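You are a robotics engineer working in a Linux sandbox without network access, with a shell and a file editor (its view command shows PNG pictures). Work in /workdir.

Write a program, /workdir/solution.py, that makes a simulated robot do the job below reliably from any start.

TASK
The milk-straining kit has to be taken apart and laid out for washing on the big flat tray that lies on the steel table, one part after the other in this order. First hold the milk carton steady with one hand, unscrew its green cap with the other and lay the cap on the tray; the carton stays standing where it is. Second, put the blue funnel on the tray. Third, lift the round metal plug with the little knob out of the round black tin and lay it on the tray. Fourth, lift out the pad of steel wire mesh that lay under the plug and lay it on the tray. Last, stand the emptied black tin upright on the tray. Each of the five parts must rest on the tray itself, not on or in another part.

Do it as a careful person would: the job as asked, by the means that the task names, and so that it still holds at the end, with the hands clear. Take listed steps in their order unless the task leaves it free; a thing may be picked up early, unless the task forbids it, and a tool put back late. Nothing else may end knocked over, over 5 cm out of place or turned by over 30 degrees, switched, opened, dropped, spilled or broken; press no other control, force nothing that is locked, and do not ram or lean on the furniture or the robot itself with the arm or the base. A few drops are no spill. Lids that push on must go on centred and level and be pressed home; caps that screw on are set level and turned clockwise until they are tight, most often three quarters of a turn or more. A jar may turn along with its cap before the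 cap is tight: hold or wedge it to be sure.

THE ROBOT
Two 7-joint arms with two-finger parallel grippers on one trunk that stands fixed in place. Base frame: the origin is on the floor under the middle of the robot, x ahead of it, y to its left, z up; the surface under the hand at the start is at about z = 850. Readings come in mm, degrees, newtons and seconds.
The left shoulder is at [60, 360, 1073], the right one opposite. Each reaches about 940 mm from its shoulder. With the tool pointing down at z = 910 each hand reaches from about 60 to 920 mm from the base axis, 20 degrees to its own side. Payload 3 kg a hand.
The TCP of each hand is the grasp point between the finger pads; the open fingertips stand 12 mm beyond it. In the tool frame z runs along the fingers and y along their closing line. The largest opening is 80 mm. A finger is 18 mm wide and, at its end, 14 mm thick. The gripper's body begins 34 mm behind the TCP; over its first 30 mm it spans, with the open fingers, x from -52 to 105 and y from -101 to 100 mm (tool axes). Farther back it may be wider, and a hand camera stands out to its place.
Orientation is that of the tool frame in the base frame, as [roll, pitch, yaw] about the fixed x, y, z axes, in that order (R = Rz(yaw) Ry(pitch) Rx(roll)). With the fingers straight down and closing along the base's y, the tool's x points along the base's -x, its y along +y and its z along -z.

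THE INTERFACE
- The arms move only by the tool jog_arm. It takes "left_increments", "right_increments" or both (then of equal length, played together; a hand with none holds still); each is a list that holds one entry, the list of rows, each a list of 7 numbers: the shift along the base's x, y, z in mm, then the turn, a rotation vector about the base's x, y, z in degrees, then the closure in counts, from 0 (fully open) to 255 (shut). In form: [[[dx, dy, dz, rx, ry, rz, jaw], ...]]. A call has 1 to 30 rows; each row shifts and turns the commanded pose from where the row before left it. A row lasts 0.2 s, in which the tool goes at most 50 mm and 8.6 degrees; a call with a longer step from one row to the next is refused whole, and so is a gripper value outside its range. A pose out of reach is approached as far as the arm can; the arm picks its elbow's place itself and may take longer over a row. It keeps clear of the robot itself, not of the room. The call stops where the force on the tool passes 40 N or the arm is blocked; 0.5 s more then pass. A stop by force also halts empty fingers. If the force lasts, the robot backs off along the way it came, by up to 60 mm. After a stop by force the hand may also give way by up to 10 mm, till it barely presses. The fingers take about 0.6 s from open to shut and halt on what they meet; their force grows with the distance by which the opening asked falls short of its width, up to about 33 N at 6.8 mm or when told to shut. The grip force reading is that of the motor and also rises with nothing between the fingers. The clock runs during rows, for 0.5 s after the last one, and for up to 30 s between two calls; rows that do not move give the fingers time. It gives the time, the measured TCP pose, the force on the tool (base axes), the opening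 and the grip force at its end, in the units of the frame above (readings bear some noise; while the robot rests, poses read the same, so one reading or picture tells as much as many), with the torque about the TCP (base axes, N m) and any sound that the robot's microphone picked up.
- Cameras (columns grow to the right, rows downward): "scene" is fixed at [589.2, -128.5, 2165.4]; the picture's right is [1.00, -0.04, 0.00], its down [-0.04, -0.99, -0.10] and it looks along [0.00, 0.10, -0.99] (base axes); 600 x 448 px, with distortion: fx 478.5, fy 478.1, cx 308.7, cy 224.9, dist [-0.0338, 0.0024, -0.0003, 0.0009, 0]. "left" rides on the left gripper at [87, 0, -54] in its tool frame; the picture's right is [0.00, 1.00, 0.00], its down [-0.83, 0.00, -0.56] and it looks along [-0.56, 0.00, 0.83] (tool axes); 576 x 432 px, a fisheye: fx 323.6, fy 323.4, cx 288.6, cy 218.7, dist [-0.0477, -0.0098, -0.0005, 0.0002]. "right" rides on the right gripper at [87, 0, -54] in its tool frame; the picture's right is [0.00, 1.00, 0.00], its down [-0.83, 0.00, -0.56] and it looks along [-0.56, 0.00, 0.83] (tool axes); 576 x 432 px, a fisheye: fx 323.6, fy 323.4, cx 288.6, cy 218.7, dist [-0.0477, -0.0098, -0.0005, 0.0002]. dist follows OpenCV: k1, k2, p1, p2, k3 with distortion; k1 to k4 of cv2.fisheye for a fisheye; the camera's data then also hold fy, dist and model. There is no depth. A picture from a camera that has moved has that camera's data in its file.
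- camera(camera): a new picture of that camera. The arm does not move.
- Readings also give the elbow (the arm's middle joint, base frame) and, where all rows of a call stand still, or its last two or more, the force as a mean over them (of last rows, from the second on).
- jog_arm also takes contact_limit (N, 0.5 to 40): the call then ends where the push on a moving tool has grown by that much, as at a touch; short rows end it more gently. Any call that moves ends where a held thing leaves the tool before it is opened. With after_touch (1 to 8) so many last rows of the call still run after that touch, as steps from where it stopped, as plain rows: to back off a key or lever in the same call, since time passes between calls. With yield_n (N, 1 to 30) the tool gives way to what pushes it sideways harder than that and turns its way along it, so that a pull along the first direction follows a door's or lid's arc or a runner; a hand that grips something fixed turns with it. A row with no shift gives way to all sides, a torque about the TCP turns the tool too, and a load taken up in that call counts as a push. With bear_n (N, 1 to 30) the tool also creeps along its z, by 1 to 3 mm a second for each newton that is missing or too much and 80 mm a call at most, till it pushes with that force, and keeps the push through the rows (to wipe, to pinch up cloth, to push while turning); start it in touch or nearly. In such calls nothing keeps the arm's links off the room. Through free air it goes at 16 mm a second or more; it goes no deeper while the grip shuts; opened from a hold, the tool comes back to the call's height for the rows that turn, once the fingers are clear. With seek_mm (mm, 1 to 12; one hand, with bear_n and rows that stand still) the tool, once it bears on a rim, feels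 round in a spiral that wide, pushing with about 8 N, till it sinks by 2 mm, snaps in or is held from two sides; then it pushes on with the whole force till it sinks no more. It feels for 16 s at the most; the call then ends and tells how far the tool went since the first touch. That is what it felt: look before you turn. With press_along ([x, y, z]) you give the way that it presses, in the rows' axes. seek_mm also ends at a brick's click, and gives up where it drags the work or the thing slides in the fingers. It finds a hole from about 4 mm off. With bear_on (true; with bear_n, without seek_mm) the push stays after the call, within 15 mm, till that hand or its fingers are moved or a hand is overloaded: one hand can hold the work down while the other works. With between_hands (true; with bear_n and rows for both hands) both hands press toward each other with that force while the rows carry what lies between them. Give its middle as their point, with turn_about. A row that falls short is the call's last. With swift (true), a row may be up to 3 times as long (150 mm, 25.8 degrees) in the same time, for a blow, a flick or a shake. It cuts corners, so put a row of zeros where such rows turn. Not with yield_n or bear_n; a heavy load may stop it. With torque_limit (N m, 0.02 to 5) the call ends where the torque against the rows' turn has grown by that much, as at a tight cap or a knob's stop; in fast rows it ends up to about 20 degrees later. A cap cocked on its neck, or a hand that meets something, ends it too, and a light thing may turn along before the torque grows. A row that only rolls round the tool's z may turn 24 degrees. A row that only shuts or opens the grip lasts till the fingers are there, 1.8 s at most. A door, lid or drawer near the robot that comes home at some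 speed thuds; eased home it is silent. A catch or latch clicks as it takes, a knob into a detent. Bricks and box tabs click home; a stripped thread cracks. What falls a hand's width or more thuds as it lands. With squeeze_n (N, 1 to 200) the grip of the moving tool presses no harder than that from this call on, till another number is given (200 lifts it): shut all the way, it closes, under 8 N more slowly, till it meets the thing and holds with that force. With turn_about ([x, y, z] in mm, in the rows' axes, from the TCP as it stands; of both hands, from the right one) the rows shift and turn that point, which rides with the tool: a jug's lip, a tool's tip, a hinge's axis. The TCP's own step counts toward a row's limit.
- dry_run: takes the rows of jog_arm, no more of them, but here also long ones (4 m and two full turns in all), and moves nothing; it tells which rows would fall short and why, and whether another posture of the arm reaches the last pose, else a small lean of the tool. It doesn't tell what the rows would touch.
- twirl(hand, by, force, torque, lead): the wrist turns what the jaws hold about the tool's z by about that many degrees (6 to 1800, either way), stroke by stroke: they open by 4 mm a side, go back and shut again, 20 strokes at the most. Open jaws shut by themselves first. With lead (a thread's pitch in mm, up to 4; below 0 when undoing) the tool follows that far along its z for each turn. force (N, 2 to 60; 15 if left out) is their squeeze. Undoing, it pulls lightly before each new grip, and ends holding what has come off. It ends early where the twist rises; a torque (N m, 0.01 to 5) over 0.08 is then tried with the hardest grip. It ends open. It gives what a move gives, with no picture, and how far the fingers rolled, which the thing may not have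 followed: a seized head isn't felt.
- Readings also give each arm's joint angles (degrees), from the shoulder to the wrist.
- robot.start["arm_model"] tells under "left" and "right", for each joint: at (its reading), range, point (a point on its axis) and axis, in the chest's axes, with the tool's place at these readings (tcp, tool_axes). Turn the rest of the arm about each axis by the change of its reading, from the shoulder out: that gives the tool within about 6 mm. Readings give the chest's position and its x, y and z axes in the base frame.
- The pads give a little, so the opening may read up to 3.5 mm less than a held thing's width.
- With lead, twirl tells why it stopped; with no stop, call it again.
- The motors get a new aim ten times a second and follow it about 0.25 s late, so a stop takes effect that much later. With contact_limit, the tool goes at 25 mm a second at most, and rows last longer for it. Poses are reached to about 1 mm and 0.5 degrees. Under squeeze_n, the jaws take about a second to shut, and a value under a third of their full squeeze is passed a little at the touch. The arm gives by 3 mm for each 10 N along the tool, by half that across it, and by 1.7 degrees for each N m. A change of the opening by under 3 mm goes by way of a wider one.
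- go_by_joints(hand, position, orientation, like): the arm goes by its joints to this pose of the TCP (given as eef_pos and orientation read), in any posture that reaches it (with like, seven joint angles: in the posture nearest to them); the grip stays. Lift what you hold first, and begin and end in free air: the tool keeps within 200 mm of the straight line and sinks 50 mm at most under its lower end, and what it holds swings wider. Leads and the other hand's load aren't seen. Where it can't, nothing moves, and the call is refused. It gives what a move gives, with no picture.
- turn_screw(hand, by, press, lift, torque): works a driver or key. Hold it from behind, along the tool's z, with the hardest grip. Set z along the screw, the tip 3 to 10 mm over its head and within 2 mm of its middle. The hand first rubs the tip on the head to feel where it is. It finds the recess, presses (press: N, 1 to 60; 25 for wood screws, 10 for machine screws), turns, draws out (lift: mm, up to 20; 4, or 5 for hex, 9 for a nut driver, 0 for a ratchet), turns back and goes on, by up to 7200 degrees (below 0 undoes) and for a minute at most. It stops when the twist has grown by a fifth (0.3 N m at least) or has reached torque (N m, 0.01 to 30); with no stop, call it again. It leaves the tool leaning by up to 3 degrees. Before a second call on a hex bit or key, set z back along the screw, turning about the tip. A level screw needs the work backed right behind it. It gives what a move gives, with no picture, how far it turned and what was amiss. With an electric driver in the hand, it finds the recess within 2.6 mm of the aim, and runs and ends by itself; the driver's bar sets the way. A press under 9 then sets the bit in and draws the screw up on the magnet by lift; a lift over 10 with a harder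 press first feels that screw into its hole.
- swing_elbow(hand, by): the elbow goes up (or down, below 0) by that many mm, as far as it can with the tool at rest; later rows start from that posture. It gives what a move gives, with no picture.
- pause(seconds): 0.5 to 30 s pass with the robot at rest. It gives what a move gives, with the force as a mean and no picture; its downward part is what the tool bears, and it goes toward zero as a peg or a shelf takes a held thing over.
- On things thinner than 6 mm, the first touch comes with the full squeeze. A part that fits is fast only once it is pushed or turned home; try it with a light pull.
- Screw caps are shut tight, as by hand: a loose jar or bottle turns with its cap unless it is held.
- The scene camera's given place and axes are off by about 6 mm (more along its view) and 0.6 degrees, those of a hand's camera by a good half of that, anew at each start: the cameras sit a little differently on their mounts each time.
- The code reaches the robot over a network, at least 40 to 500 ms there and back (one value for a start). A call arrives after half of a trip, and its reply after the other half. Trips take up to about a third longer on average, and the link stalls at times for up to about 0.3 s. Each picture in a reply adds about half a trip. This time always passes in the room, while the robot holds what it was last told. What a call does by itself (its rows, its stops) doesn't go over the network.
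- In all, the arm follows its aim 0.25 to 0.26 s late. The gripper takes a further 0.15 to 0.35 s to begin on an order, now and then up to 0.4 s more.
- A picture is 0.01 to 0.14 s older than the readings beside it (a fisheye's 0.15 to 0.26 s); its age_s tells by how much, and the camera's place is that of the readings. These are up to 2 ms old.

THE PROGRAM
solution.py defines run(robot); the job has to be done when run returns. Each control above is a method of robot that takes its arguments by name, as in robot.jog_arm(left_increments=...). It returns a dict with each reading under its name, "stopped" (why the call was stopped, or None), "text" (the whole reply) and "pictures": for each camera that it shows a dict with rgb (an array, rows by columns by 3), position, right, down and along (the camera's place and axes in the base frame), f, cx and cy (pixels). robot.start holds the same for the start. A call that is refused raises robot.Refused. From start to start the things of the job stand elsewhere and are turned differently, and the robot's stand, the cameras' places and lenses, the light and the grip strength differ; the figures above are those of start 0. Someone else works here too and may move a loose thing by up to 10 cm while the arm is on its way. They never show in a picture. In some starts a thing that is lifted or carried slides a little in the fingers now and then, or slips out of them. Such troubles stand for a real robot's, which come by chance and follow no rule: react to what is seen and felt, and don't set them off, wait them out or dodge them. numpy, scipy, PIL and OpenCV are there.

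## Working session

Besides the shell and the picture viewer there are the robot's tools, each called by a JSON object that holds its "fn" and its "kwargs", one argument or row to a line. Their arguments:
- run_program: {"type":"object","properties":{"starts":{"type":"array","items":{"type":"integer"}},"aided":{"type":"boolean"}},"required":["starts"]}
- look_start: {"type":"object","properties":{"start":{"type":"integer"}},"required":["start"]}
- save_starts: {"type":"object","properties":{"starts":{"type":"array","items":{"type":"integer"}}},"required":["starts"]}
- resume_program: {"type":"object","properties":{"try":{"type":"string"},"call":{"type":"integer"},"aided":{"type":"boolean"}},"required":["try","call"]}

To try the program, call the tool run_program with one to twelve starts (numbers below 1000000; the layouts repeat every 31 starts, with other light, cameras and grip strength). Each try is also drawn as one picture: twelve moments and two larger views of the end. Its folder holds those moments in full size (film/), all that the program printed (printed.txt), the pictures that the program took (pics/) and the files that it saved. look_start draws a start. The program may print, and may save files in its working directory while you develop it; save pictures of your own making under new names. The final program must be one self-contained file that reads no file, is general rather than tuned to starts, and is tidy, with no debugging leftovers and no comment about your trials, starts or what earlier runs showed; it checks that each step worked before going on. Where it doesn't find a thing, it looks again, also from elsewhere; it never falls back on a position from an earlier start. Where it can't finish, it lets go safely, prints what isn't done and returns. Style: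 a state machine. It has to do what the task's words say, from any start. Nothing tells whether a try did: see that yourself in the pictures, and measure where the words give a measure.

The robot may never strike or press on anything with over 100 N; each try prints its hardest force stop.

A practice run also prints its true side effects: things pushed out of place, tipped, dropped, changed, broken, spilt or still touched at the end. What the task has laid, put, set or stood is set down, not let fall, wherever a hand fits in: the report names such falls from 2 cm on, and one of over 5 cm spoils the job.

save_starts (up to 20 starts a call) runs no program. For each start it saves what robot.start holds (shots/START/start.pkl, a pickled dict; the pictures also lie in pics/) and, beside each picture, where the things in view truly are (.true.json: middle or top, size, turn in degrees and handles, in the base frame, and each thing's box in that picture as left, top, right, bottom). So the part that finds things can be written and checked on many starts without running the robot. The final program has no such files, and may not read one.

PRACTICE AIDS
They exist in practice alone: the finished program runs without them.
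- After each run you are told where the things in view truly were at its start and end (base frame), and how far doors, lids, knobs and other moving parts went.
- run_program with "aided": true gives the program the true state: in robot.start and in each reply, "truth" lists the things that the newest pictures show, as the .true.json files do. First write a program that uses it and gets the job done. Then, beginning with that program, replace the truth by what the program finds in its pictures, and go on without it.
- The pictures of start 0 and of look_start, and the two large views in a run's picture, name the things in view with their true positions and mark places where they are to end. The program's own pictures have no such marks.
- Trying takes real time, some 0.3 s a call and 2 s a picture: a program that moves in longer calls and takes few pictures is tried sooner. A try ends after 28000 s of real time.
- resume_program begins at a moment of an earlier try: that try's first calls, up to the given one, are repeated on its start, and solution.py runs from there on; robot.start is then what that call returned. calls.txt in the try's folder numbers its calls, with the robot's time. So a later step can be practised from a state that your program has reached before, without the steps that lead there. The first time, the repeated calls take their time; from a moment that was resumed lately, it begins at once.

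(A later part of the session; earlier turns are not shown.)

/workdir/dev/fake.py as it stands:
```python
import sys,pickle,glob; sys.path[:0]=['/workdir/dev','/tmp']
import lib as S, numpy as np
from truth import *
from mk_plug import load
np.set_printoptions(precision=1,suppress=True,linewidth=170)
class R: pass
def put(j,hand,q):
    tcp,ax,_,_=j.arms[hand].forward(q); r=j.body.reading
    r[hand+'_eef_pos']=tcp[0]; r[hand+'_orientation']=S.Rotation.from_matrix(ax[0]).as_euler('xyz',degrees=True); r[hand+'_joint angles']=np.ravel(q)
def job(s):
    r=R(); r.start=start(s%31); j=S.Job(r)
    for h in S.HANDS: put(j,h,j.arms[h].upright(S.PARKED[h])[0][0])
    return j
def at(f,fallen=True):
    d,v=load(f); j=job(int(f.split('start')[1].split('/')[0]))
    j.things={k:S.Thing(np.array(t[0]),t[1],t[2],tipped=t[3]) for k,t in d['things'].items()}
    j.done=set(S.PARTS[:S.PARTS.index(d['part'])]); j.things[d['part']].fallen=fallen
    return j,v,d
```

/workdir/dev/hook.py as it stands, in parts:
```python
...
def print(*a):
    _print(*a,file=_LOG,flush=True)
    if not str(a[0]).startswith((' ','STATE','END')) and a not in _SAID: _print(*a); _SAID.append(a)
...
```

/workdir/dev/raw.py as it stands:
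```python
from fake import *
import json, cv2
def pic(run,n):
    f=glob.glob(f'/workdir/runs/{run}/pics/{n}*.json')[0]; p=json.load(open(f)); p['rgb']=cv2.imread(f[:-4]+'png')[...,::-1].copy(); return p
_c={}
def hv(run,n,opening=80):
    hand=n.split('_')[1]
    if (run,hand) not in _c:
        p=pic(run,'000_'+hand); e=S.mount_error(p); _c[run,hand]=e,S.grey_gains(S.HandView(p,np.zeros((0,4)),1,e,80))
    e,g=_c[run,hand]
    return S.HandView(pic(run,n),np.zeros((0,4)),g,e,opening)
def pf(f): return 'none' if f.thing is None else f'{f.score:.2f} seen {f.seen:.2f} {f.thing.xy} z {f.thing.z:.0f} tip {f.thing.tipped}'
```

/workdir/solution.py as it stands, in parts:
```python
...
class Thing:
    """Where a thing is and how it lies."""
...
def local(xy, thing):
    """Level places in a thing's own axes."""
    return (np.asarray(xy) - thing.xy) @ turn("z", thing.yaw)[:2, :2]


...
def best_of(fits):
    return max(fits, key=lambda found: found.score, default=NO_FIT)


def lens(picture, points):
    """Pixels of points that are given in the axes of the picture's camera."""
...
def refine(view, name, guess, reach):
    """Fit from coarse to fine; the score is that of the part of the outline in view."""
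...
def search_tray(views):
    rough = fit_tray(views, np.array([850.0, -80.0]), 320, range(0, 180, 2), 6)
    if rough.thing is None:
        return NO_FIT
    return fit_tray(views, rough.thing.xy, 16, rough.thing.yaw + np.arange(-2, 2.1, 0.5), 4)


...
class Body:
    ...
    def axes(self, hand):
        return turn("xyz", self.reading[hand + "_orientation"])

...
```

{"fn": "run_program", "kwargs": {
  "starts": [70,71,72,73,74,75,76,77,78,79,80,81]
}}

```text
start 70: the program ran to its end; ended at 365 s after 141 calls; force stops 0; side effects: none; picture: runs/038_start70/film.png
truly, at the start (base frame, mm): long life milk carton middle [411.0, -18.0, 951.0], turned -88.0 degrees; funnel middle [434.0, -196.0, 912.0], turned -150.0 degrees; baking tray middle [861.0, -47.0, 860.0], turned -177.0 degrees; plug middle [420.0, 200.0, 902.0], turned -90.0 degrees; steel scourer middle [420.0, 200.0, 871.0], turned -90.0 degrees; cake tin middle [420.0, 200.0, 887.0], turned -90.0 degrees; lid middle [411.0, -18.0, 1051.0], turned -88.0 degrees; pastry brush middle [670.0, 350.0, 855.0], turned -78.0 degrees; deep steel basin middle [502.0, -540.0, 889.0], turned -90.0 degrees
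truly, at the end (base frame, mm): long life milk carton middle [411.0, -18.0, 951.0], turned -88.0 degrees; funnel middle [660.0, -158.0, 916.0], turned -155.0 degrees; baking tray middle [861.0, -47.0, 860.0], turned -177.0 degrees; plug middle [777.0, 69.0, 867.0], turned -118.0 degrees; steel scourer middle [655.0, 56.0, 871.0], turned -28.0 degrees; cake tin middle [880.0, -82.0, 891.0], turned -55.0 degrees; deep steel basin middle [502.0, -540.0, 889.0], turned -90.0 degrees
All five parts lie on the tray.

start 71: the program ran to its end; ended at 360 s after 159 calls; force stops 0; side effects: none; picture: runs/038_start71/film.png
truly, at the start (base frame, mm): long life milk carton middle [377.0, 9.0, 951.0], turned 146.0 degrees; funnel middle [379.0, -221.0, 912.0], turned 18.0 degrees; baking tray middle [832.0, -128.0, 860.0], turned 11.0 degrees; plug middle [370.0, 200.0, 902.0], turned -90.0 degrees; steel scourer middle [370.0, 200.0, 871.0], turned -90.0 degrees; cake tin middle [370.0, 200.0, 887.0], turned -90.0 degrees; lid middle [377.0, 9.0, 1051.0], turned 146.0 degrees; deep steel basin middle [452.0, -540.0, 889.0], turned -90.0 degrees; pastry brush middle [620.0, 350.0, 855.0], turned -78.0 degrees
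truly, at the end (base frame, mm): long life milk carton middle [377.0, 8.0, 951.0], turned 146.0 degrees; funnel middle [684.0, -241.0, 916.0], turned 22.0 degrees; baking tray middle [832.0, -128.0, 860.0], turned 11.0 degrees; plug middle [601.0, -57.0, 867.0], turned -52.0 degrees; steel scourer middle [736.0, -24.0, 871.0], turned -90.0 degrees; cake tin middle [902.0, -143.0, 891.0], turned 108.0 degrees; deep steel basin middle [452.0, -540.0, 889.0], turned -90.0 degrees
hover (funnel): the funnel has moved
place (plug): the part slipped from the left hand
All five parts lie on the tray.

start 72: the program ran to its end; ended at 316 s after 131 calls; force stops 0; side effects: none; picture: runs/038_start72/film.png
truly, at the start (base frame, mm): long life milk carton middle [541.0, -121.0, 951.0], turned 94.0 degrees; funnel middle [352.0, 2.0, 912.0], turned 159.0 degrees; baking tray middle [800.0, -10.0, 860.0], turned -90.0 degrees; plug middle [420.0, 250.0, 902.0], turned -90.0 degrees; steel scourer middle [420.0, 250.0, 871.0], turned -90.0 degrees; cake tin middle [420.0, 250.0, 887.0], turned -90.0 degrees; lid middle [541.0, -121.0, 1051.0], turned 94.0 degrees; pastry brush middle [670.0, 400.0, 855.0], turned -78.0 degrees
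truly, at the end (base frame, mm): long life milk carton middle [541.0, -121.0, 951.0], turned 95.0 degrees; funnel middle [799.0, -187.0, 916.0], turned 167.0 degrees; baking tray middle [800.0, -10.0, 860.0], turned -90.0 degrees; plug middle [677.0, 206.0, 867.0], turned -87.0 degrees; steel scourer middle [728.0, -27.0, 871.0], turned -86.0 degrees; cake tin middle [844.0, 136.0, 891.0], turned -42.0 degrees; deep steel basin middle [502.0, -490.0, 889.0], turned -90.0 degrees
All five parts lie on the tray.

start 73: the program ran to its end; ended at 314 s after 132 calls; force stops 1, the hardest at 40 N; side effects: none; picture: runs/038_start73/film.png
truly, at the start (base frame, mm): long life milk carton middle [388.0, -63.0, 951.0], turned 137.0 degrees; funnel middle [503.0, -325.0, 912.0], turned 102.0 degrees; baking tray middle [850.0, -110.0, 860.0], turned -90.0 degrees; plug middle [470.0, 150.0, 902.0], turned -90.0 degrees; steel scourer middle [470.0, 150.0, 871.0], turned -90.0 degrees; cake tin middle [470.0, 150.0, 887.0], turned -90.0 degrees; lid middle [388.0, -63.0, 1051.0], turned 137.0 degrees; pastry brush middle [720.0, 300.0, 855.0], turned -78.0 degrees; deep steel basin middle [552.0, -590.0, 889.0], turned -90.0 degrees
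truly, at the end (base frame, mm): long life milk carton middle [389.0, -62.0, 951.0], turned 137.0 degrees; funnel middle [773.0, -282.0, 916.0], turned 104.0 degrees; baking tray middle [849.0, -111.0, 860.0], turned -90.0 degrees; plug middle [717.0, 115.0, 867.0], turned -83.0 degrees; steel scourer middle [803.0, 97.0, 871.0], turned -50.0 degrees; cake tin middle [823.0, -74.0, 891.0], turned -91.0 degrees
All five parts lie on the tray.

start 74: the program ran to its end; ended at 334 s after 152 calls; force stops 0; side effects: none; picture: runs/038_start74/film.png
truly, at the start (base frame, mm): long life milk carton middle [532.0, 97.0, 951.0], turned -82.0 degrees; funnel middle [311.0, -266.0, 912.0], turned -16.0 degrees; baking tray middle [912.0, -59.0, 860.0], turned 98.0 degrees; plug middle [370.0, 250.0, 902.0], turned -90.0 degrees; steel scourer middle [370.0, 250.0, 871.0], turned -90.0 degrees; cake tin middle [370.0, 250.0, 887.0], turned -90.0 degrees; lid middle [532.0, 97.0, 1051.0], turned -82.0 degrees; pastry brush middle [620.0, 400.0, 855.0], turned -78.0 degrees
truly, at the end (base frame, mm): long life milk carton middle [532.0, 97.0, 951.0], turned -82.0 degrees; funnel middle [812.0, 125.0, 916.0], turned -22.0 degrees; baking tray middle [912.0, -59.0, 860.0], turned 98.0 degrees; plug middle [810.0, -308.0, 867.0], turned -104.0 degrees; steel scourer middle [790.0, -71.0, 871.0], turned -54.0 degrees; cake tin middle [922.0, -200.0, 891.0], turned -179.0 degrees; deep steel basin middle [452.0, -490.0, 889.0], turned -90.0 degrees
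hover (tin): the tin has moved
hover (tin): the tin has moved
All five parts lie on the tray.

start 75: the program ran to its end; ended at 360 s after 137 calls; force stops 0; side effects: none; picture: runs/038_start75/film.png
truly, at the start (base frame, mm): long life milk carton middle [328.0, 17.0, 951.0], turned -177.0 degrees; funnel middle [393.0, -201.0, 912.0], turned 112.0 degrees; baking tray middle [800.0, -10.0, 860.0], turned -90.0 degrees; plug middle [420.0, 250.0, 902.0], turned -90.0 degrees; steel scourer middle [420.0, 250.0, 871.0], turned -90.0 degrees; cake tin middle [420.0, 250.0, 887.0], turned -90.0 degrees; lid middle [328.0, 17.0, 1051.0], turned -177.0 degrees; pastry brush middle [670.0, 400.0, 855.0], turned -78.0 degrees
truly, at the end (base frame, mm): long life milk carton middle [328.0, 17.0, 951.0], turned -176.0 degrees; funnel middle [806.0, -166.0, 916.0], turned 119.0 degrees; baking tray middle [800.0, -10.0, 860.0], turned -90.0 degrees; plug middle [678.0, 206.0, 867.0], turned -108.0 degrees; steel scourer middle [706.0, -3.0, 871.0], turned -90.0 degrees; cake tin middle [846.0, 141.0, 891.0], turned -40.0 degrees; deep steel basin middle [502.0, -489.0, 889.0], turned -90.0 degrees
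hover (funnel): the funnel has moved
All five parts lie on the tray.

start 76: the program ran to its end; ended at 326 s after 134 calls; force stops 1, the hardest at 40 N; side effects: none; picture: runs/038_start76/film.png
truly, at the start (base frame, mm): long life milk carton middle [523.0, 14.0, 951.0], turned 158.0 degrees; funnel middle [461.0, -213.0, 912.0], turned 63.0 degrees; baking tray middle [800.0, -60.0, 860.0], turned -90.0 degrees; plug middle [420.0, 200.0, 902.0], turned -90.0 degrees; steel scourer middle [420.0, 200.0, 871.0], turned -90.0 degrees; cake tin middle [420.0, 200.0, 887.0], turned -90.0 degrees; lid middle [523.0, 14.0, 1051.0], turned 158.0 degrees; pastry brush middle [670.0, 350.0, 855.0], turned -78.0 degrees
truly, at the end (base frame, mm): long life milk carton middle [523.0, 14.0, 951.0], turned 158.0 degrees; funnel middle [825.0, -233.0, 916.0], turned 68.0 degrees; baking tray middle [800.0, -60.0, 860.0], turned -90.0 degrees; plug middle [691.0, 142.0, 867.0], turned -85.0 degrees; steel scourer middle [708.0, -73.0, 871.0], turned -94.0 degrees; cake tin middle [838.0, 68.0, 891.0], turned 180.0 degrees; deep steel basin middle [502.0, -540.0, 889.0], turned -90.0 degrees
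All five parts lie on the tray.

start 77: the program ran to its end; ended at 368 s after 139 calls; force stops 1, the hardest at 40 N; side effects: none; picture: runs/038_start77/film.png
truly, at the start (base frame, mm): long life milk carton middle [322.0, -20.0, 951.0], turned 136.0 degrees; funnel middle [349.0, -179.0, 912.0], turned -81.0 degrees; baking tray middle [838.0, -94.0, 860.0], turned 0.0 degrees; plug middle [420.0, 250.0, 902.0], turned -90.0 degrees; steel scourer middle [420.0, 250.0, 871.0], turned -90.0 degrees; cake tin middle [420.0, 250.0, 887.0], turned -90.0 degrees; lid middle [322.0, -20.0, 1051.0], turned 136.0 degrees
truly, at the end (base frame, mm): long life milk carton middle [322.0, -20.0, 951.0], turned 135.0 degrees; funnel middle [649.0, -200.0, 916.0], turned -83.0 degrees; baking tray middle [838.0, -94.0, 860.0], turned 0.0 degrees; plug middle [720.0, -46.0, 867.0], turned -135.0 degrees; steel scourer middle [628.0, 21.0, 871.0], turned -47.0 degrees; cake tin middle [882.0, -126.0, 891.0], turned -161.0 degrees; deep steel basin middle [502.0, -490.0, 889.0], turned -90.0 degrees
All five parts lie on the tray.

start 78: the program ran to its end; ended at 332 s after 141 calls; force stops 0; side effects: none; picture: runs/038_start78/film.png
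truly, at the start (base frame, mm): long life milk carton middle [371.0, -72.0, 951.0], turned 156.0 degrees; funnel middle [497.0, -225.0, 912.0], turned 96.0 degrees; baking tray middle [838.0, -128.0, 860.0], turned 92.0 degrees; plug middle [370.0, 250.0, 902.0], turned -90.0 degrees; steel scourer middle [370.0, 250.0, 871.0], turned -90.0 degrees; cake tin middle [370.0, 250.0, 887.0], turned -90.0 degrees; lid middle [371.0, -72.0, 1051.0], turned 156.0 degrees; deep steel basin middle [452.0, -489.0, 889.0], turned -90.0 degrees; pastry brush middle [620.0, 400.0, 855.0], turned -78.0 degrees; large deep steel bowl middle [767.0, -574.0, 878.0], turned -90.0 degrees
truly, at the end (base frame, mm): long life milk carton middle [371.0, -72.0, 951.0], turned 156.0 degrees; funnel middle [824.0, -296.0, 916.0], turned 99.0 degrees; baking tray middle [838.0, -128.0, 860.0], turned 92.0 degrees; plug middle [715.0, 75.0, 867.0], turned -162.0 degrees; steel scourer middle [727.0, -148.0, 871.0], turned -72.0 degrees; cake tin middle [857.0, 5.0, 891.0], turned -22.0 degrees; deep steel basin middle [452.0, -489.0, 889.0], turned -90.0 degrees
All five parts lie on the tray.

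start 79: the program ran to its end; ended at 329 s after 140 calls; force stops 0; side effects: none; picture: runs/038_start79/film.png
truly, at the start (base frame, mm): long life milk carton middle [451.0, 65.0, 951.0], turned 125.0 degrees; funnel middle [278.0, -207.0, 912.0], turned -95.0 degrees; baking tray middle [872.0, 0.0, 860.0], turned -173.0 degrees; plug middle [370.0, 250.0, 902.0], turned -90.0 degrees; steel scourer middle [370.0, 250.0, 871.0], turned -90.0 degrees; cake tin middle [370.0, 250.0, 887.0], turned -90.0 degrees; lid middle [451.0, 65.0, 1051.0], turned 125.0 degrees; pastry brush middle [620.0, 400.0, 855.0], turned -78.0 degrees
truly, at the end (base frame, mm): long life milk carton middle [451.0, 65.0, 951.0], turned 125.0 degrees; funnel middle [681.0, -131.0, 916.0], turned -93.0 degrees; baking tray middle [872.0, 0.0, 860.0], turned -173.0 degrees; plug middle [790.0, 109.0, 867.0], turned -90.0 degrees; steel scourer middle [662.0, 85.0, 871.0], turned -96.0 degrees; cake tin middle [874.0, -45.0, 891.0], turned -99.0 degrees; deep steel basin middle [452.0, -490.0, 889.0], turned -90.0 degrees
All five parts lie on the tray.

start 80: the program ran to its end; ended at 410 s after 172 calls; force stops 0; side effects: none; picture: runs/038_start80/film.png
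truly, at the start (base frame, mm): long life milk carton middle [478.0, -136.0, 951.0], turned 135.0 degrees; funnel middle [434.0, -289.0, 912.0], turned 174.0 degrees; baking tray middle [854.0, -34.0, 860.0], turned 2.0 degrees; plug middle [420.0, 200.0, 902.0], turned -90.0 degrees; steel scourer middle [420.0, 200.0, 871.0], turned -90.0 degrees; cake tin middle [420.0, 200.0, 887.0], turned -90.0 degrees; lid middle [478.0, -136.0, 1051.0], turned 135.0 degrees; pastry brush middle [670.0, 350.0, 855.0], turned -78.0 degrees; deep steel basin middle [502.0, -539.0, 889.0], turned -90.0 degrees
truly, at the end (base frame, mm): long life milk carton middle [478.0, -136.0, 951.0], turned 135.0 degrees; funnel middle [654.0, 55.0, 916.0], turned 171.0 degrees; baking tray middle [854.0, -34.0, 860.0], turned 2.0 degrees; plug middle [653.0, -104.0, 867.0], turned 53.0 degrees; steel scourer middle [761.0, -158.0, 871.0], turned -89.0 degrees; cake tin middle [879.0, -39.0, 891.0], turned -143.0 degrees; deep steel basin middle [502.0, -539.0, 889.0], turned -90.0 degrees
hover (funnel): the funnel has moved
grasp (pad): the pad is no longer in the hand
hover (tin): the tin has moved
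All five parts lie on the tray.

start 81: the program ran to its end; ended at 336 s after 148 calls; force stops 0; side effects: none; picture: runs/038_start81/film.png
truly, at the start (base frame, mm): long life milk carton middle [412.0, 6.0, 951.0], turned 135.0 degrees; funnel middle [372.0, -183.0, 912.0], turned -160.0 degrees; baking tray middle [865.0, -79.0, 860.0], turned -155.0 degrees; plug middle [370.0, 200.0, 902.0], turned -90.0 degrees; steel scourer middle [370.0, 200.0, 871.0], turned -90.0 degrees; cake tin middle [370.0, 200.0, 887.0], turned -90.0 degrees; lid middle [412.0, 6.0, 1051.0], turned 135.0 degrees; pastry brush middle [620.0, 350.0, 855.0], turned -78.0 degrees
truly, at the end (base frame, mm): long life milk carton middle [412.0, 6.0, 951.0], turned 135.0 degrees; funnel middle [642.0, -100.0, 916.0], turned -165.0 degrees; baking tray middle [865.0, -79.0, 860.0], turned -155.0 degrees; plug middle [814.0, -219.0, 867.0], turned -55.0 degrees; steel scourer middle [713.0, -268.0, 871.0], turned -127.0 degrees; cake tin middle [881.0, -61.0, 891.0], turned -97.0 degrees; deep steel basin middle [452.0, -540.0, 889.0], turned -90.0 degrees
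pick (pad): the pad was not where it had been
All five parts lie on the tray.
```

```bash
cd /workdir && cp solution.py solution_038.py && cp -r src src_038 && cat > dev/ends.py <<'E'
import sys,glob
from raw import *
T=[]
for r in sorted(glob.glob(f'/workdir/runs/{sys.argv[1]}_start*')):
    run=r.split('/')[-1]; names=sorted(f.split('/')[-1][:-5] for f in glob.glob(r+'/pics/*.json'))
    last=max(i for i,n in enumerate(names) if 'scene' in n)
    vs=[hv(run,n) for n in names[last+1:last+3]]
    tray=S.search_tray([hv(run,n) for n in names[3:7] if 'scene' not in n]).thing
    caps=[S.refine(v,'cap',S.Thing(tray.xy+[-130,dy],S.FLOOR),150) for v in vs for dy in (-130,130)]
    cap=S.best_of(caps); v=vs[caps.index(cap)//2]
    print(run,'cap',pf(cap),'to rim',(S.TRAY_HALF-abs(S.local(cap.thing.xy,tray))).min().round())
    ims=[]
    for v in vs:
        p=S.lens(v.picture,(np.r_[tray.xy+[-70,0],860]-v.eye)@v.axes.T)
        ims.append(cv2.resize(cv2.getRectSubPix(v.picture['rgb'][...,::-1].copy(),(200,170),tuple(map(float,p))),(290,246),interpolation=cv2.INTER_CUBIC))
    im=np.hstack(ims); cv2.putText(im,run,(5,15),0,0.5,(0,255,255),1); T.append(im)
T+=[T[0]*0]*(-len(T)%3)
cv2.imwrite('/workdir/view/ends.png',np.vstack([np.hstack(T[i:i+3]) for i in range(0,len(T),3)]))
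E
cd dev && python3 ends.py 038
```

```text
038_start70 cap 0.56 seen 1.00 [724.9 -19.3] z 854 tip 0.0 to rim 166.0
038_start71 cap 0.56 seen 1.00 [ 666.9 -102.8] z 854 tip 0.0 to rim 139.0
038_start72 cap 0.57 seen 1.00 [681.4  82.8] z 854 tip 0.0 to rim 84.0
038_start73 cap 0.58 seen 1.00 [709.9   6.1] z 854 tip 0.0 to rim 62.0
038_start74 cap 0.48 seen 1.00 [747.    7.5] z 854 tip 0.0 to rim 55.0
038_start75 cap 0.57 seen 1.00 [ 660.7 -231.4] z 854 tip 0.0 to rim 64.0
038_start76 cap 0.53 seen 1.00 [ 658.8 -291.2] z 854 tip 0.0 to rim 61.0
038_start77 cap 0.60 seen 1.00 [759.4  38. ] z 854 tip 0.0 to rim 68.0
038_start78 cap 0.58 seen 1.00 [710.5 -51.9] z 854 tip 0.0 to rim 81.0
038_start79 cap 0.55 seen 1.00 [737.3  18.5] z 854 tip 0.0 to rim 165.0
038_start80 cap 0.54 seen 0.94 [782.9 105.5] z 854 tip 0.0 to rim 56.0
038_start81 cap 0.57 seen 1.00 [753.9   8.7] z 854 tip 0.0 to rim 75.0
```

View /workdir/view/ends.png

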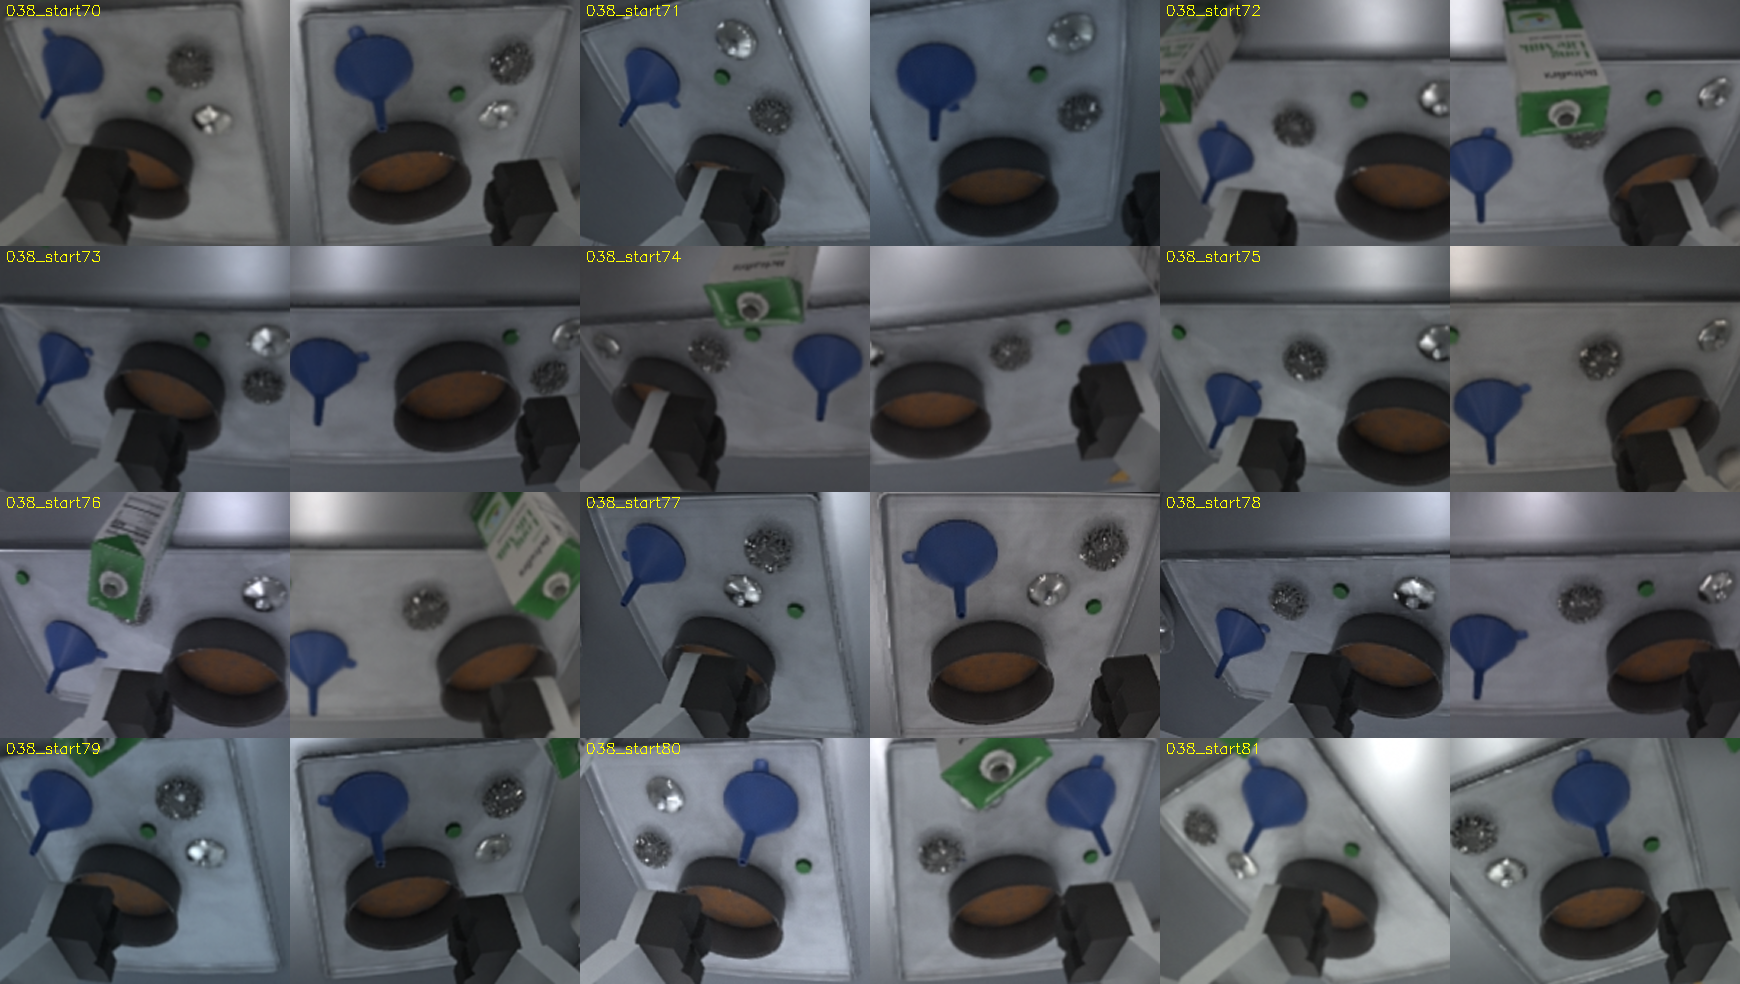

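{"fn": "run_program", "kwargs": {
  "starts": [82,83,84,85,86,87,88,89,90,91,92,93]
}}

```text
start 82: the program ran to its end; ended at 380 s after 140 calls; force stops 0; side effects: none; picture: runs/039_start82/film.png
truly, at the start (base frame, mm): long life milk carton middle [400.0, -71.0, 951.0], turned 178.0 degrees; funnel middle [451.0, -274.0, 912.0], turned 151.0 degrees; baking tray middle [870.0, -132.0, 860.0], turned -176.0 degrees; plug middle [320.0, 200.0, 902.0], turned -90.0 degrees; steel scourer middle [320.0, 200.0, 871.0], turned -90.0 degrees; cake tin middle [320.0, 200.0, 887.0], turned -90.0 degrees; lid middle [400.0, -71.0, 1051.0], turned 178.0 degrees; pastry brush middle [570.0, 350.0, 855.0], turned -78.0 degrees
truly, at the end (base frame, mm): long life milk carton middle [400.0, -70.0, 951.0], turned 179.0 degrees; funnel middle [679.0, -234.0, 916.0], turned 149.0 degrees; baking tray middle [870.0, -132.0, 860.0], turned -176.0 degrees; plug middle [649.0, -84.0, 867.0], turned -92.0 degrees; steel scourer middle [776.0, -54.0, 871.0], turned -112.0 degrees; cake tin middle [910.0, -171.0, 891.0], turned -155.0 degrees; deep steel basin middle [402.0, -540.0, 889.0], turned -90.0 degrees
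All five parts lie on the tray.

start 83: the program ran to its end; ended at 349 s after 135 calls; force stops 0; side effects: none; picture: runs/039_start83/film.png
truly, at the start (base frame, mm): long life milk carton middle [510.0, -29.0, 951.0], turned -138.0 degrees; funnel middle [440.0, -371.0, 912.0], turned 170.0 degrees; baking tray middle [800.0, -110.0, 860.0], turned -90.0 degrees; plug middle [420.0, 150.0, 902.0], turned -90.0 degrees; steel scourer middle [420.0, 150.0, 871.0], turned -90.0 degrees; cake tin middle [420.0, 150.0, 887.0], turned -90.0 degrees; lid middle [510.0, -29.0, 1051.0], turned -138.0 degrees; pastry brush middle [670.0, 300.0, 855.0], turned -78.0 degrees
truly, at the end (base frame, mm): long life milk carton middle [510.0, -29.0, 951.0], turned -138.0 degrees; funnel middle [820.0, -275.0, 916.0], turned 163.0 degrees; baking tray middle [800.0, -110.0, 860.0], turned -90.0 degrees; plug middle [685.0, 106.0, 867.0], turned -97.0 degrees; steel scourer middle [708.0, -56.0, 871.0], turned -93.0 degrees; cake tin middle [868.0, 52.0, 891.0], turned -46.0 degrees; deep steel basin middle [502.0, -590.0, 889.0], turned -90.0 degrees
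pick (pad): the pad was not where it had been
All five parts lie on the tray.

start 84: the program ran to its end; ended at 318 s after 133 calls; force stops 0; side effects: none; picture: runs/039_start84/film.png
truly, at the start (base frame, mm): long life milk carton middle [337.0, -105.0, 951.0], turned -78.0 degrees; funnel middle [502.0, -182.0, 912.0], turned 59.0 degrees; baking tray middle [800.0, -60.0, 860.0], turned -90.0 degrees; plug middle [420.0, 200.0, 902.0], turned -90.0 degrees; steel scourer middle [420.0, 200.0, 871.0], turned -90.0 degrees; cake tin middle [420.0, 200.0, 887.0], turned -90.0 degrees; lid middle [337.0, -105.0, 1051.0], turned -78.0 degrees; pastry brush middle [670.0, 350.0, 855.0], turned -78.0 degrees; deep steel basin middle [502.0, -540.0, 889.0], turned -90.0 degrees
truly, at the end (base frame, mm): long life milk carton middle [337.0, -105.0, 951.0], turned -79.0 degrees; funnel middle [817.0, -220.0, 916.0], turned 63.0 degrees; baking tray middle [800.0, -60.0, 860.0], turned -90.0 degrees; plug middle [681.0, 154.0, 867.0], turned -9.0 degrees; steel scourer middle [698.0, -78.0, 871.0], turned -81.0 degrees; cake tin middle [845.0, 77.0, 891.0], turned -134.0 degrees; deep steel basin middle [502.0, -540.0, 889.0], turned -90.0 degrees
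All five parts lie on the tray.

start 85: the program ran to its end; ended at 365 s after 134 calls; force stops 0; side effects: none; picture: runs/039_start85/film.png
truly, at the start (base frame, mm): long life milk carton middle [532.0, -113.0, 951.0], turned -66.0 degrees; funnel middle [405.0, -283.0, 912.0], turned -172.0 degrees; baking tray middle [800.0, -60.0, 860.0], turned -90.0 degrees; plug middle [420.0, 200.0, 902.0], turned -90.0 degrees; steel scourer middle [420.0, 200.0, 871.0], turned -90.0 degrees; cake tin middle [420.0, 200.0, 887.0], turned -90.0 degrees; lid middle [532.0, -113.0, 1051.0], turned -66.0 degrees; deep steel basin middle [502.0, -540.0, 889.0], turned -90.0 degrees
truly, at the end (base frame, mm): long life milk carton middle [533.0, -113.0, 951.0], turned -65.0 degrees; funnel middle [805.0, -242.0, 916.0], turned -175.0 degrees; baking tray middle [800.0, -61.0, 860.0], turned -90.0 degrees; plug middle [677.0, 154.0, 867.0], turned -99.0 degrees; steel scourer middle [804.0, 158.0, 871.0], turned -105.0 degrees; cake tin middle [831.0, -17.0, 891.0], turned -171.0 degrees; deep steel basin middle [502.0, -540.0, 889.0], turned -90.0 degrees
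All five parts lie on the tray.

start 86: the program ran to its end; ended at 317 s after 142 calls; force stops 0; side effects: none; picture: runs/039_start86/film.png
truly, at the start (base frame, mm): long life milk carton middle [521.0, -294.0, 951.0], turned 71.0 degrees; funnel middle [390.0, -286.0, 912.0], turned 177.0 degrees; baking tray middle [811.0, -122.0, 860.0], turned 89.0 degrees; plug middle [470.0, 150.0, 902.0], turned -90.0 degrees; steel scourer middle [470.0, 150.0, 871.0], turned -90.0 degrees; cake tin middle [470.0, 150.0, 887.0], turned -90.0 degrees; lid middle [521.0, -294.0, 1051.0], turned 71.0 degrees; pastry brush middle [720.0, 300.0, 855.0], turned -78.0 degrees
truly, at the end (base frame, mm): long life milk carton middle [521.0, -294.0, 951.0], turned 71.0 degrees; funnel middle [808.0, -290.0, 916.0], turned 171.0 degrees; baking tray middle [811.0, -122.0, 860.0], turned 89.0 degrees; plug middle [700.0, 81.0, 867.0], turned -86.0 degrees; steel scourer middle [802.0, 86.0, 871.0], turned -113.0 degrees; cake tin middle [829.0, -78.0, 891.0], turned -95.0 degrees; deep steel basin middle [552.0, -590.0, 889.0], turned -90.0 degrees
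pick (pad): the pad was not where it had been
hover (tin): the tin has moved
All five parts lie on the tray.

start 87: the program ran to its end; ended at 315 s after 132 calls; force stops 0; side effects: none; picture: runs/039_start87/film.png
truly, at the start (base frame, mm): long life milk carton middle [319.0, 13.0, 951.0], turned 48.0 degrees; funnel middle [392.0, -181.0, 912.0], turned -133.0 degrees; baking tray middle [914.0, -38.0, 860.0], turned -171.0 degrees; plug middle [420.0, 250.0, 902.0], turned -90.0 degrees; steel scourer middle [420.0, 250.0, 871.0], turned -90.0 degrees; cake tin middle [420.0, 250.0, 887.0], turned -90.0 degrees; pastry brush middle [670.0, 400.0, 855.0], turned -78.0 degrees; lid middle [319.0, 13.0, 1051.0], turned 48.0 degrees
truly, at the end (base frame, mm): long life milk carton middle [319.0, 13.0, 951.0], turned 48.0 degrees; funnel middle [712.0, -183.0, 916.0], turned -134.0 degrees; baking tray middle [914.0, -38.0, 860.0], turned -171.0 degrees; plug middle [658.0, 60.0, 867.0], turned -99.0 degrees; steel scourer middle [765.0, 45.0, 871.0], turned -83.0 degrees; cake tin middle [900.0, -75.0, 891.0], turned 154.0 degrees; deep steel basin middle [502.0, -490.0, 889.0], turned -90.0 degrees
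All five parts lie on the tray.

start 88: the program ran to its end; ended at 329 s after 141 calls; force stops 0; side effects: none; picture: runs/039_start88/film.png
truly, at the start (base frame, mm): long life milk carton middle [361.0, 68.0, 951.0], turned 39.0 degrees; funnel middle [401.0, -183.0, 912.0], turned 68.0 degrees; baking tray middle [823.0, -21.0, 860.0], turned 1.0 degrees; plug middle [370.0, 250.0, 902.0], turned -90.0 degrees; steel scourer middle [370.0, 250.0, 871.0], turned -90.0 degrees; cake tin middle [370.0, 250.0, 887.0], turned -90.0 degrees; lid middle [361.0, 68.0, 1051.0], turned 39.0 degrees; pastry brush middle [620.0, 400.0, 855.0], turned -78.0 degrees
truly, at the end (base frame, mm): long life milk carton middle [361.0, 68.0, 951.0], turned 39.0 degrees; funnel middle [642.0, -94.0, 916.0], turned 73.0 degrees; baking tray middle [823.0, -21.0, 860.0], turned 1.0 degrees; plug middle [781.0, 96.0, 867.0], turned 52.0 degrees; steel scourer middle [620.0, 82.0, 871.0], turned -117.0 degrees; cake tin middle [838.0, -53.0, 891.0], turned 17.0 degrees; deep steel basin middle [452.0, -490.0, 889.0], turned -90.0 degrees
hover (funnel): the funnel has moved
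All five parts lie on the tray.

start 89: the program ran to its end; ended at 303 s after 133 calls; force stops 1, the hardest at 40 N; side effects: none; picture: runs/039_start89/film.png
truly, at the start (base frame, mm): long life milk carton middle [321.0, 28.0, 951.0], turned -23.0 degrees; funnel middle [489.0, -173.0, 912.0], turned 134.0 degrees; baking tray middle [800.0, -60.0, 860.0], turned -90.0 degrees; plug middle [420.0, 200.0, 902.0], turned -90.0 degrees; steel scourer middle [420.0, 200.0, 871.0], turned -90.0 degrees; cake tin middle [420.0, 200.0, 887.0], turned -90.0 degrees; lid middle [321.0, 28.0, 1051.0], turned -23.0 degrees; pastry brush middle [670.0, 350.0, 855.0], turned -78.0 degrees
truly, at the end (base frame, mm): long life milk carton middle [320.0, 27.0, 951.0], turned -24.0 degrees; funnel middle [810.0, -235.0, 916.0], turned 140.0 degrees; baking tray middle [800.0, -60.0, 860.0], turned -90.0 degrees; plug middle [688.0, 146.0, 867.0], turned -99.0 degrees; steel scourer middle [689.0, -76.0, 871.0], turned -80.0 degrees; cake tin middle [840.0, 53.0, 891.0], turned -16.0 degrees; deep steel basin middle [502.0, -540.0, 889.0], turned -90.0 degrees
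All five parts lie on the tray.

start 90: the program ran to its end; ended at 319 s after 133 calls; force stops 0; side effects: none; picture: runs/039_start90/film.png
truly, at the start (base frame, mm): long life milk carton middle [515.0, -26.0, 951.0], turned -176.0 degrees; funnel middle [400.0, -223.0, 912.0], turned -75.0 degrees; baking tray middle [850.0, -10.0, 860.0], turned -90.0 degrees; plug middle [470.0, 250.0, 902.0], turned -90.0 degrees; steel scourer middle [470.0, 250.0, 871.0], turned -90.0 degrees; cake tin middle [470.0, 250.0, 887.0], turned -90.0 degrees; lid middle [515.0, -26.0, 1051.0], turned -176.0 degrees
truly, at the end (base frame, mm): long life milk carton middle [515.0, -26.0, 951.0], turned -176.0 degrees; funnel middle [815.0, -203.0, 916.0], turned -70.0 degrees; baking tray middle [850.0, -10.0, 860.0], turned -90.0 degrees; plug middle [726.0, 203.0, 867.0], turned -88.0 degrees; steel scourer middle [744.0, -9.0, 871.0], turned -79.0 degrees; cake tin middle [889.0, 134.0, 891.0], turned -120.0 degrees; deep steel basin middle [552.0, -490.0, 889.0], turned -90.0 degrees
All five parts lie on the tray.

start 91: the program ran to its end; ended at 380 s after 145 calls; force stops 0; side effects: none; picture: runs/039_start91/film.png
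truly, at the start (base frame, mm): long life milk carton middle [292.0, 55.0, 951.0], turned 10.0 degrees; funnel middle [402.0, -190.0, 912.0], turned -3.0 degrees; baking tray middle [893.0, -37.0, 860.0], turned -164.0 degrees; plug middle [370.0, 250.0, 902.0], turned -90.0 degrees; steel scourer middle [370.0, 250.0, 871.0], turned -90.0 degrees; cake tin middle [370.0, 250.0, 887.0], turned -90.0 degrees; pastry brush middle [620.0, 400.0, 855.0], turned -78.0 degrees; lid middle [292.0, 55.0, 1051.0], turned 10.0 degrees
truly, at the end (base frame, mm): long life milk carton middle [292.0, 54.0, 951.0], turned 10.0 degrees; funnel middle [734.0, -194.0, 916.0], turned -1.0 degrees; baking tray middle [893.0, -37.0, 860.0], turned -164.0 degrees; plug middle [764.0, 53.0, 867.0], turned -96.0 degrees; steel scourer middle [656.0, 15.0, 871.0], turned -105.0 degrees; cake tin middle [885.0, -68.0, 891.0], turned 135.0 degrees; deep steel basin middle [452.0, -489.0, 889.0], turned -90.0 degrees
All five parts lie on the tray.

start 92: the program ran to its end; ended at 338 s after 132 calls; force stops 0; side effects: none; picture: runs/039_start92/film.png
truly, at the start (base frame, mm): long life milk carton middle [467.0, -35.0, 951.0], turned -31.0 degrees; funnel middle [439.0, -267.0, 912.0], turned 148.0 degrees; baking tray middle [750.0, -110.0, 860.0], turned -90.0 degrees; plug middle [370.0, 150.0, 902.0], turned -90.0 degrees; steel scourer middle [370.0, 150.0, 871.0], turned -90.0 degrees; cake tin middle [370.0, 150.0, 887.0], turned -90.0 degrees; lid middle [467.0, -35.0, 1051.0], turned -31.0 degrees; pastry brush middle [620.0, 300.0, 855.0], turned -78.0 degrees; deep steel basin middle [452.0, -589.0, 889.0], turned -90.0 degrees
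truly, at the end (base frame, mm): long life milk carton middle [467.0, -36.0, 951.0], turned -31.0 degrees; funnel middle [809.0, -276.0, 916.0], turned 155.0 degrees; baking tray middle [750.0, -110.0, 860.0], turned -90.0 degrees; plug middle [652.0, -127.0, 867.0], turned -95.0 degrees; steel scourer middle [723.0, 108.0, 871.0], turned -96.0 degrees; cake tin middle [806.0, -51.0, 891.0], turned -159.0 degrees; deep steel basin middle [452.0, -589.0, 889.0], turned -90.0 degrees
All five parts lie on the tray.

start 93: the program ran to its end; ended at 334 s after 136 calls; force stops 0; side effects: none; picture: runs/039_start93/film.png
truly, at the start (base frame, mm): long life milk carton middle [475.0, 45.0, 951.0], turned 71.0 degrees; funnel middle [364.0, -254.0, 912.0], turned -91.0 degrees; baking tray middle [872.0, 0.0, 860.0], turned 14.0 degrees; plug middle [370.0, 250.0, 902.0], turned -90.0 degrees; steel scourer middle [370.0, 250.0, 871.0], turned -90.0 degrees; cake tin middle [370.0, 250.0, 887.0], turned -90.0 degrees; lid middle [475.0, 45.0, 1051.0], turned 71.0 degrees; pastry brush middle [620.0, 400.0, 855.0], turned -78.0 degrees
truly, at the end (base frame, mm): long life milk carton middle [475.0, 45.0, 951.0], turned 72.0 degrees; funnel middle [799.0, -126.0, 916.0], turned -94.0 degrees; baking tray middle [872.0, 0.0, 860.0], turned 14.0 degrees; plug middle [658.0, -52.0, 867.0], turned 179.0 degrees; steel scourer middle [703.0, 68.0, 871.0], turned -99.0 degrees; cake tin middle [894.0, 84.0, 891.0], turned 164.0 degrees; deep steel basin middle [452.0, -490.0, 889.0], turned -90.0 degrees
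All five parts lie on the tray.
```

```bash
cd /workdir && cmp solution.py solution_038.py && cd dev && python3 ends.py 039
```

```text
039_start82 cap 0.56 seen 1.00 [654.3   0.2] z 854 tip 0.0 to rim 54.0
039_start83 cap 0.56 seen 1.00 [ 673.5 -336.8] z 854 tip 0.0 to rim 68.0
039_start84 cap 0.56 seen 1.00 [684.2  21.7] z 854 tip 0.0 to rim 84.0
039_start85 cap 0.62 seen 1.00 [681.   32.6] z 854 tip 0.0 to rim 82.0
039_start86 cap 0.64 seen 1.00 [693.  -58.1] z 854 tip 0.0 to rim 86.0
039_start87 cap 0.59 seen 1.00 [693.4 -35.1] z 854 tip 0.0 to rim 91.0
039_start88 cap 0.59 seen 1.00 [707.9  27.4] z 854 tip 0.0 to rim 150.0
039_start89 cap 0.61 seen 1.00 [675.8  27.3] z 854 tip 0.0 to rim 81.0
039_start90 cap 0.59 seen 1.00 [719.   94.6] z 854 tip 0.0 to rim 74.0
039_start91 cap 0.61 seen 1.00 [726.1 -48.3] z 854 tip 0.0 to rim 138.0
039_start92 cap 0.55 seen 1.00 [620.8  96.9] z 854 tip 0.0 to rim 76.0
039_start93 cap 0.55 seen 1.00 [ 652.3 -150. ] z 854 tip 0.0 to rim 56.0
```

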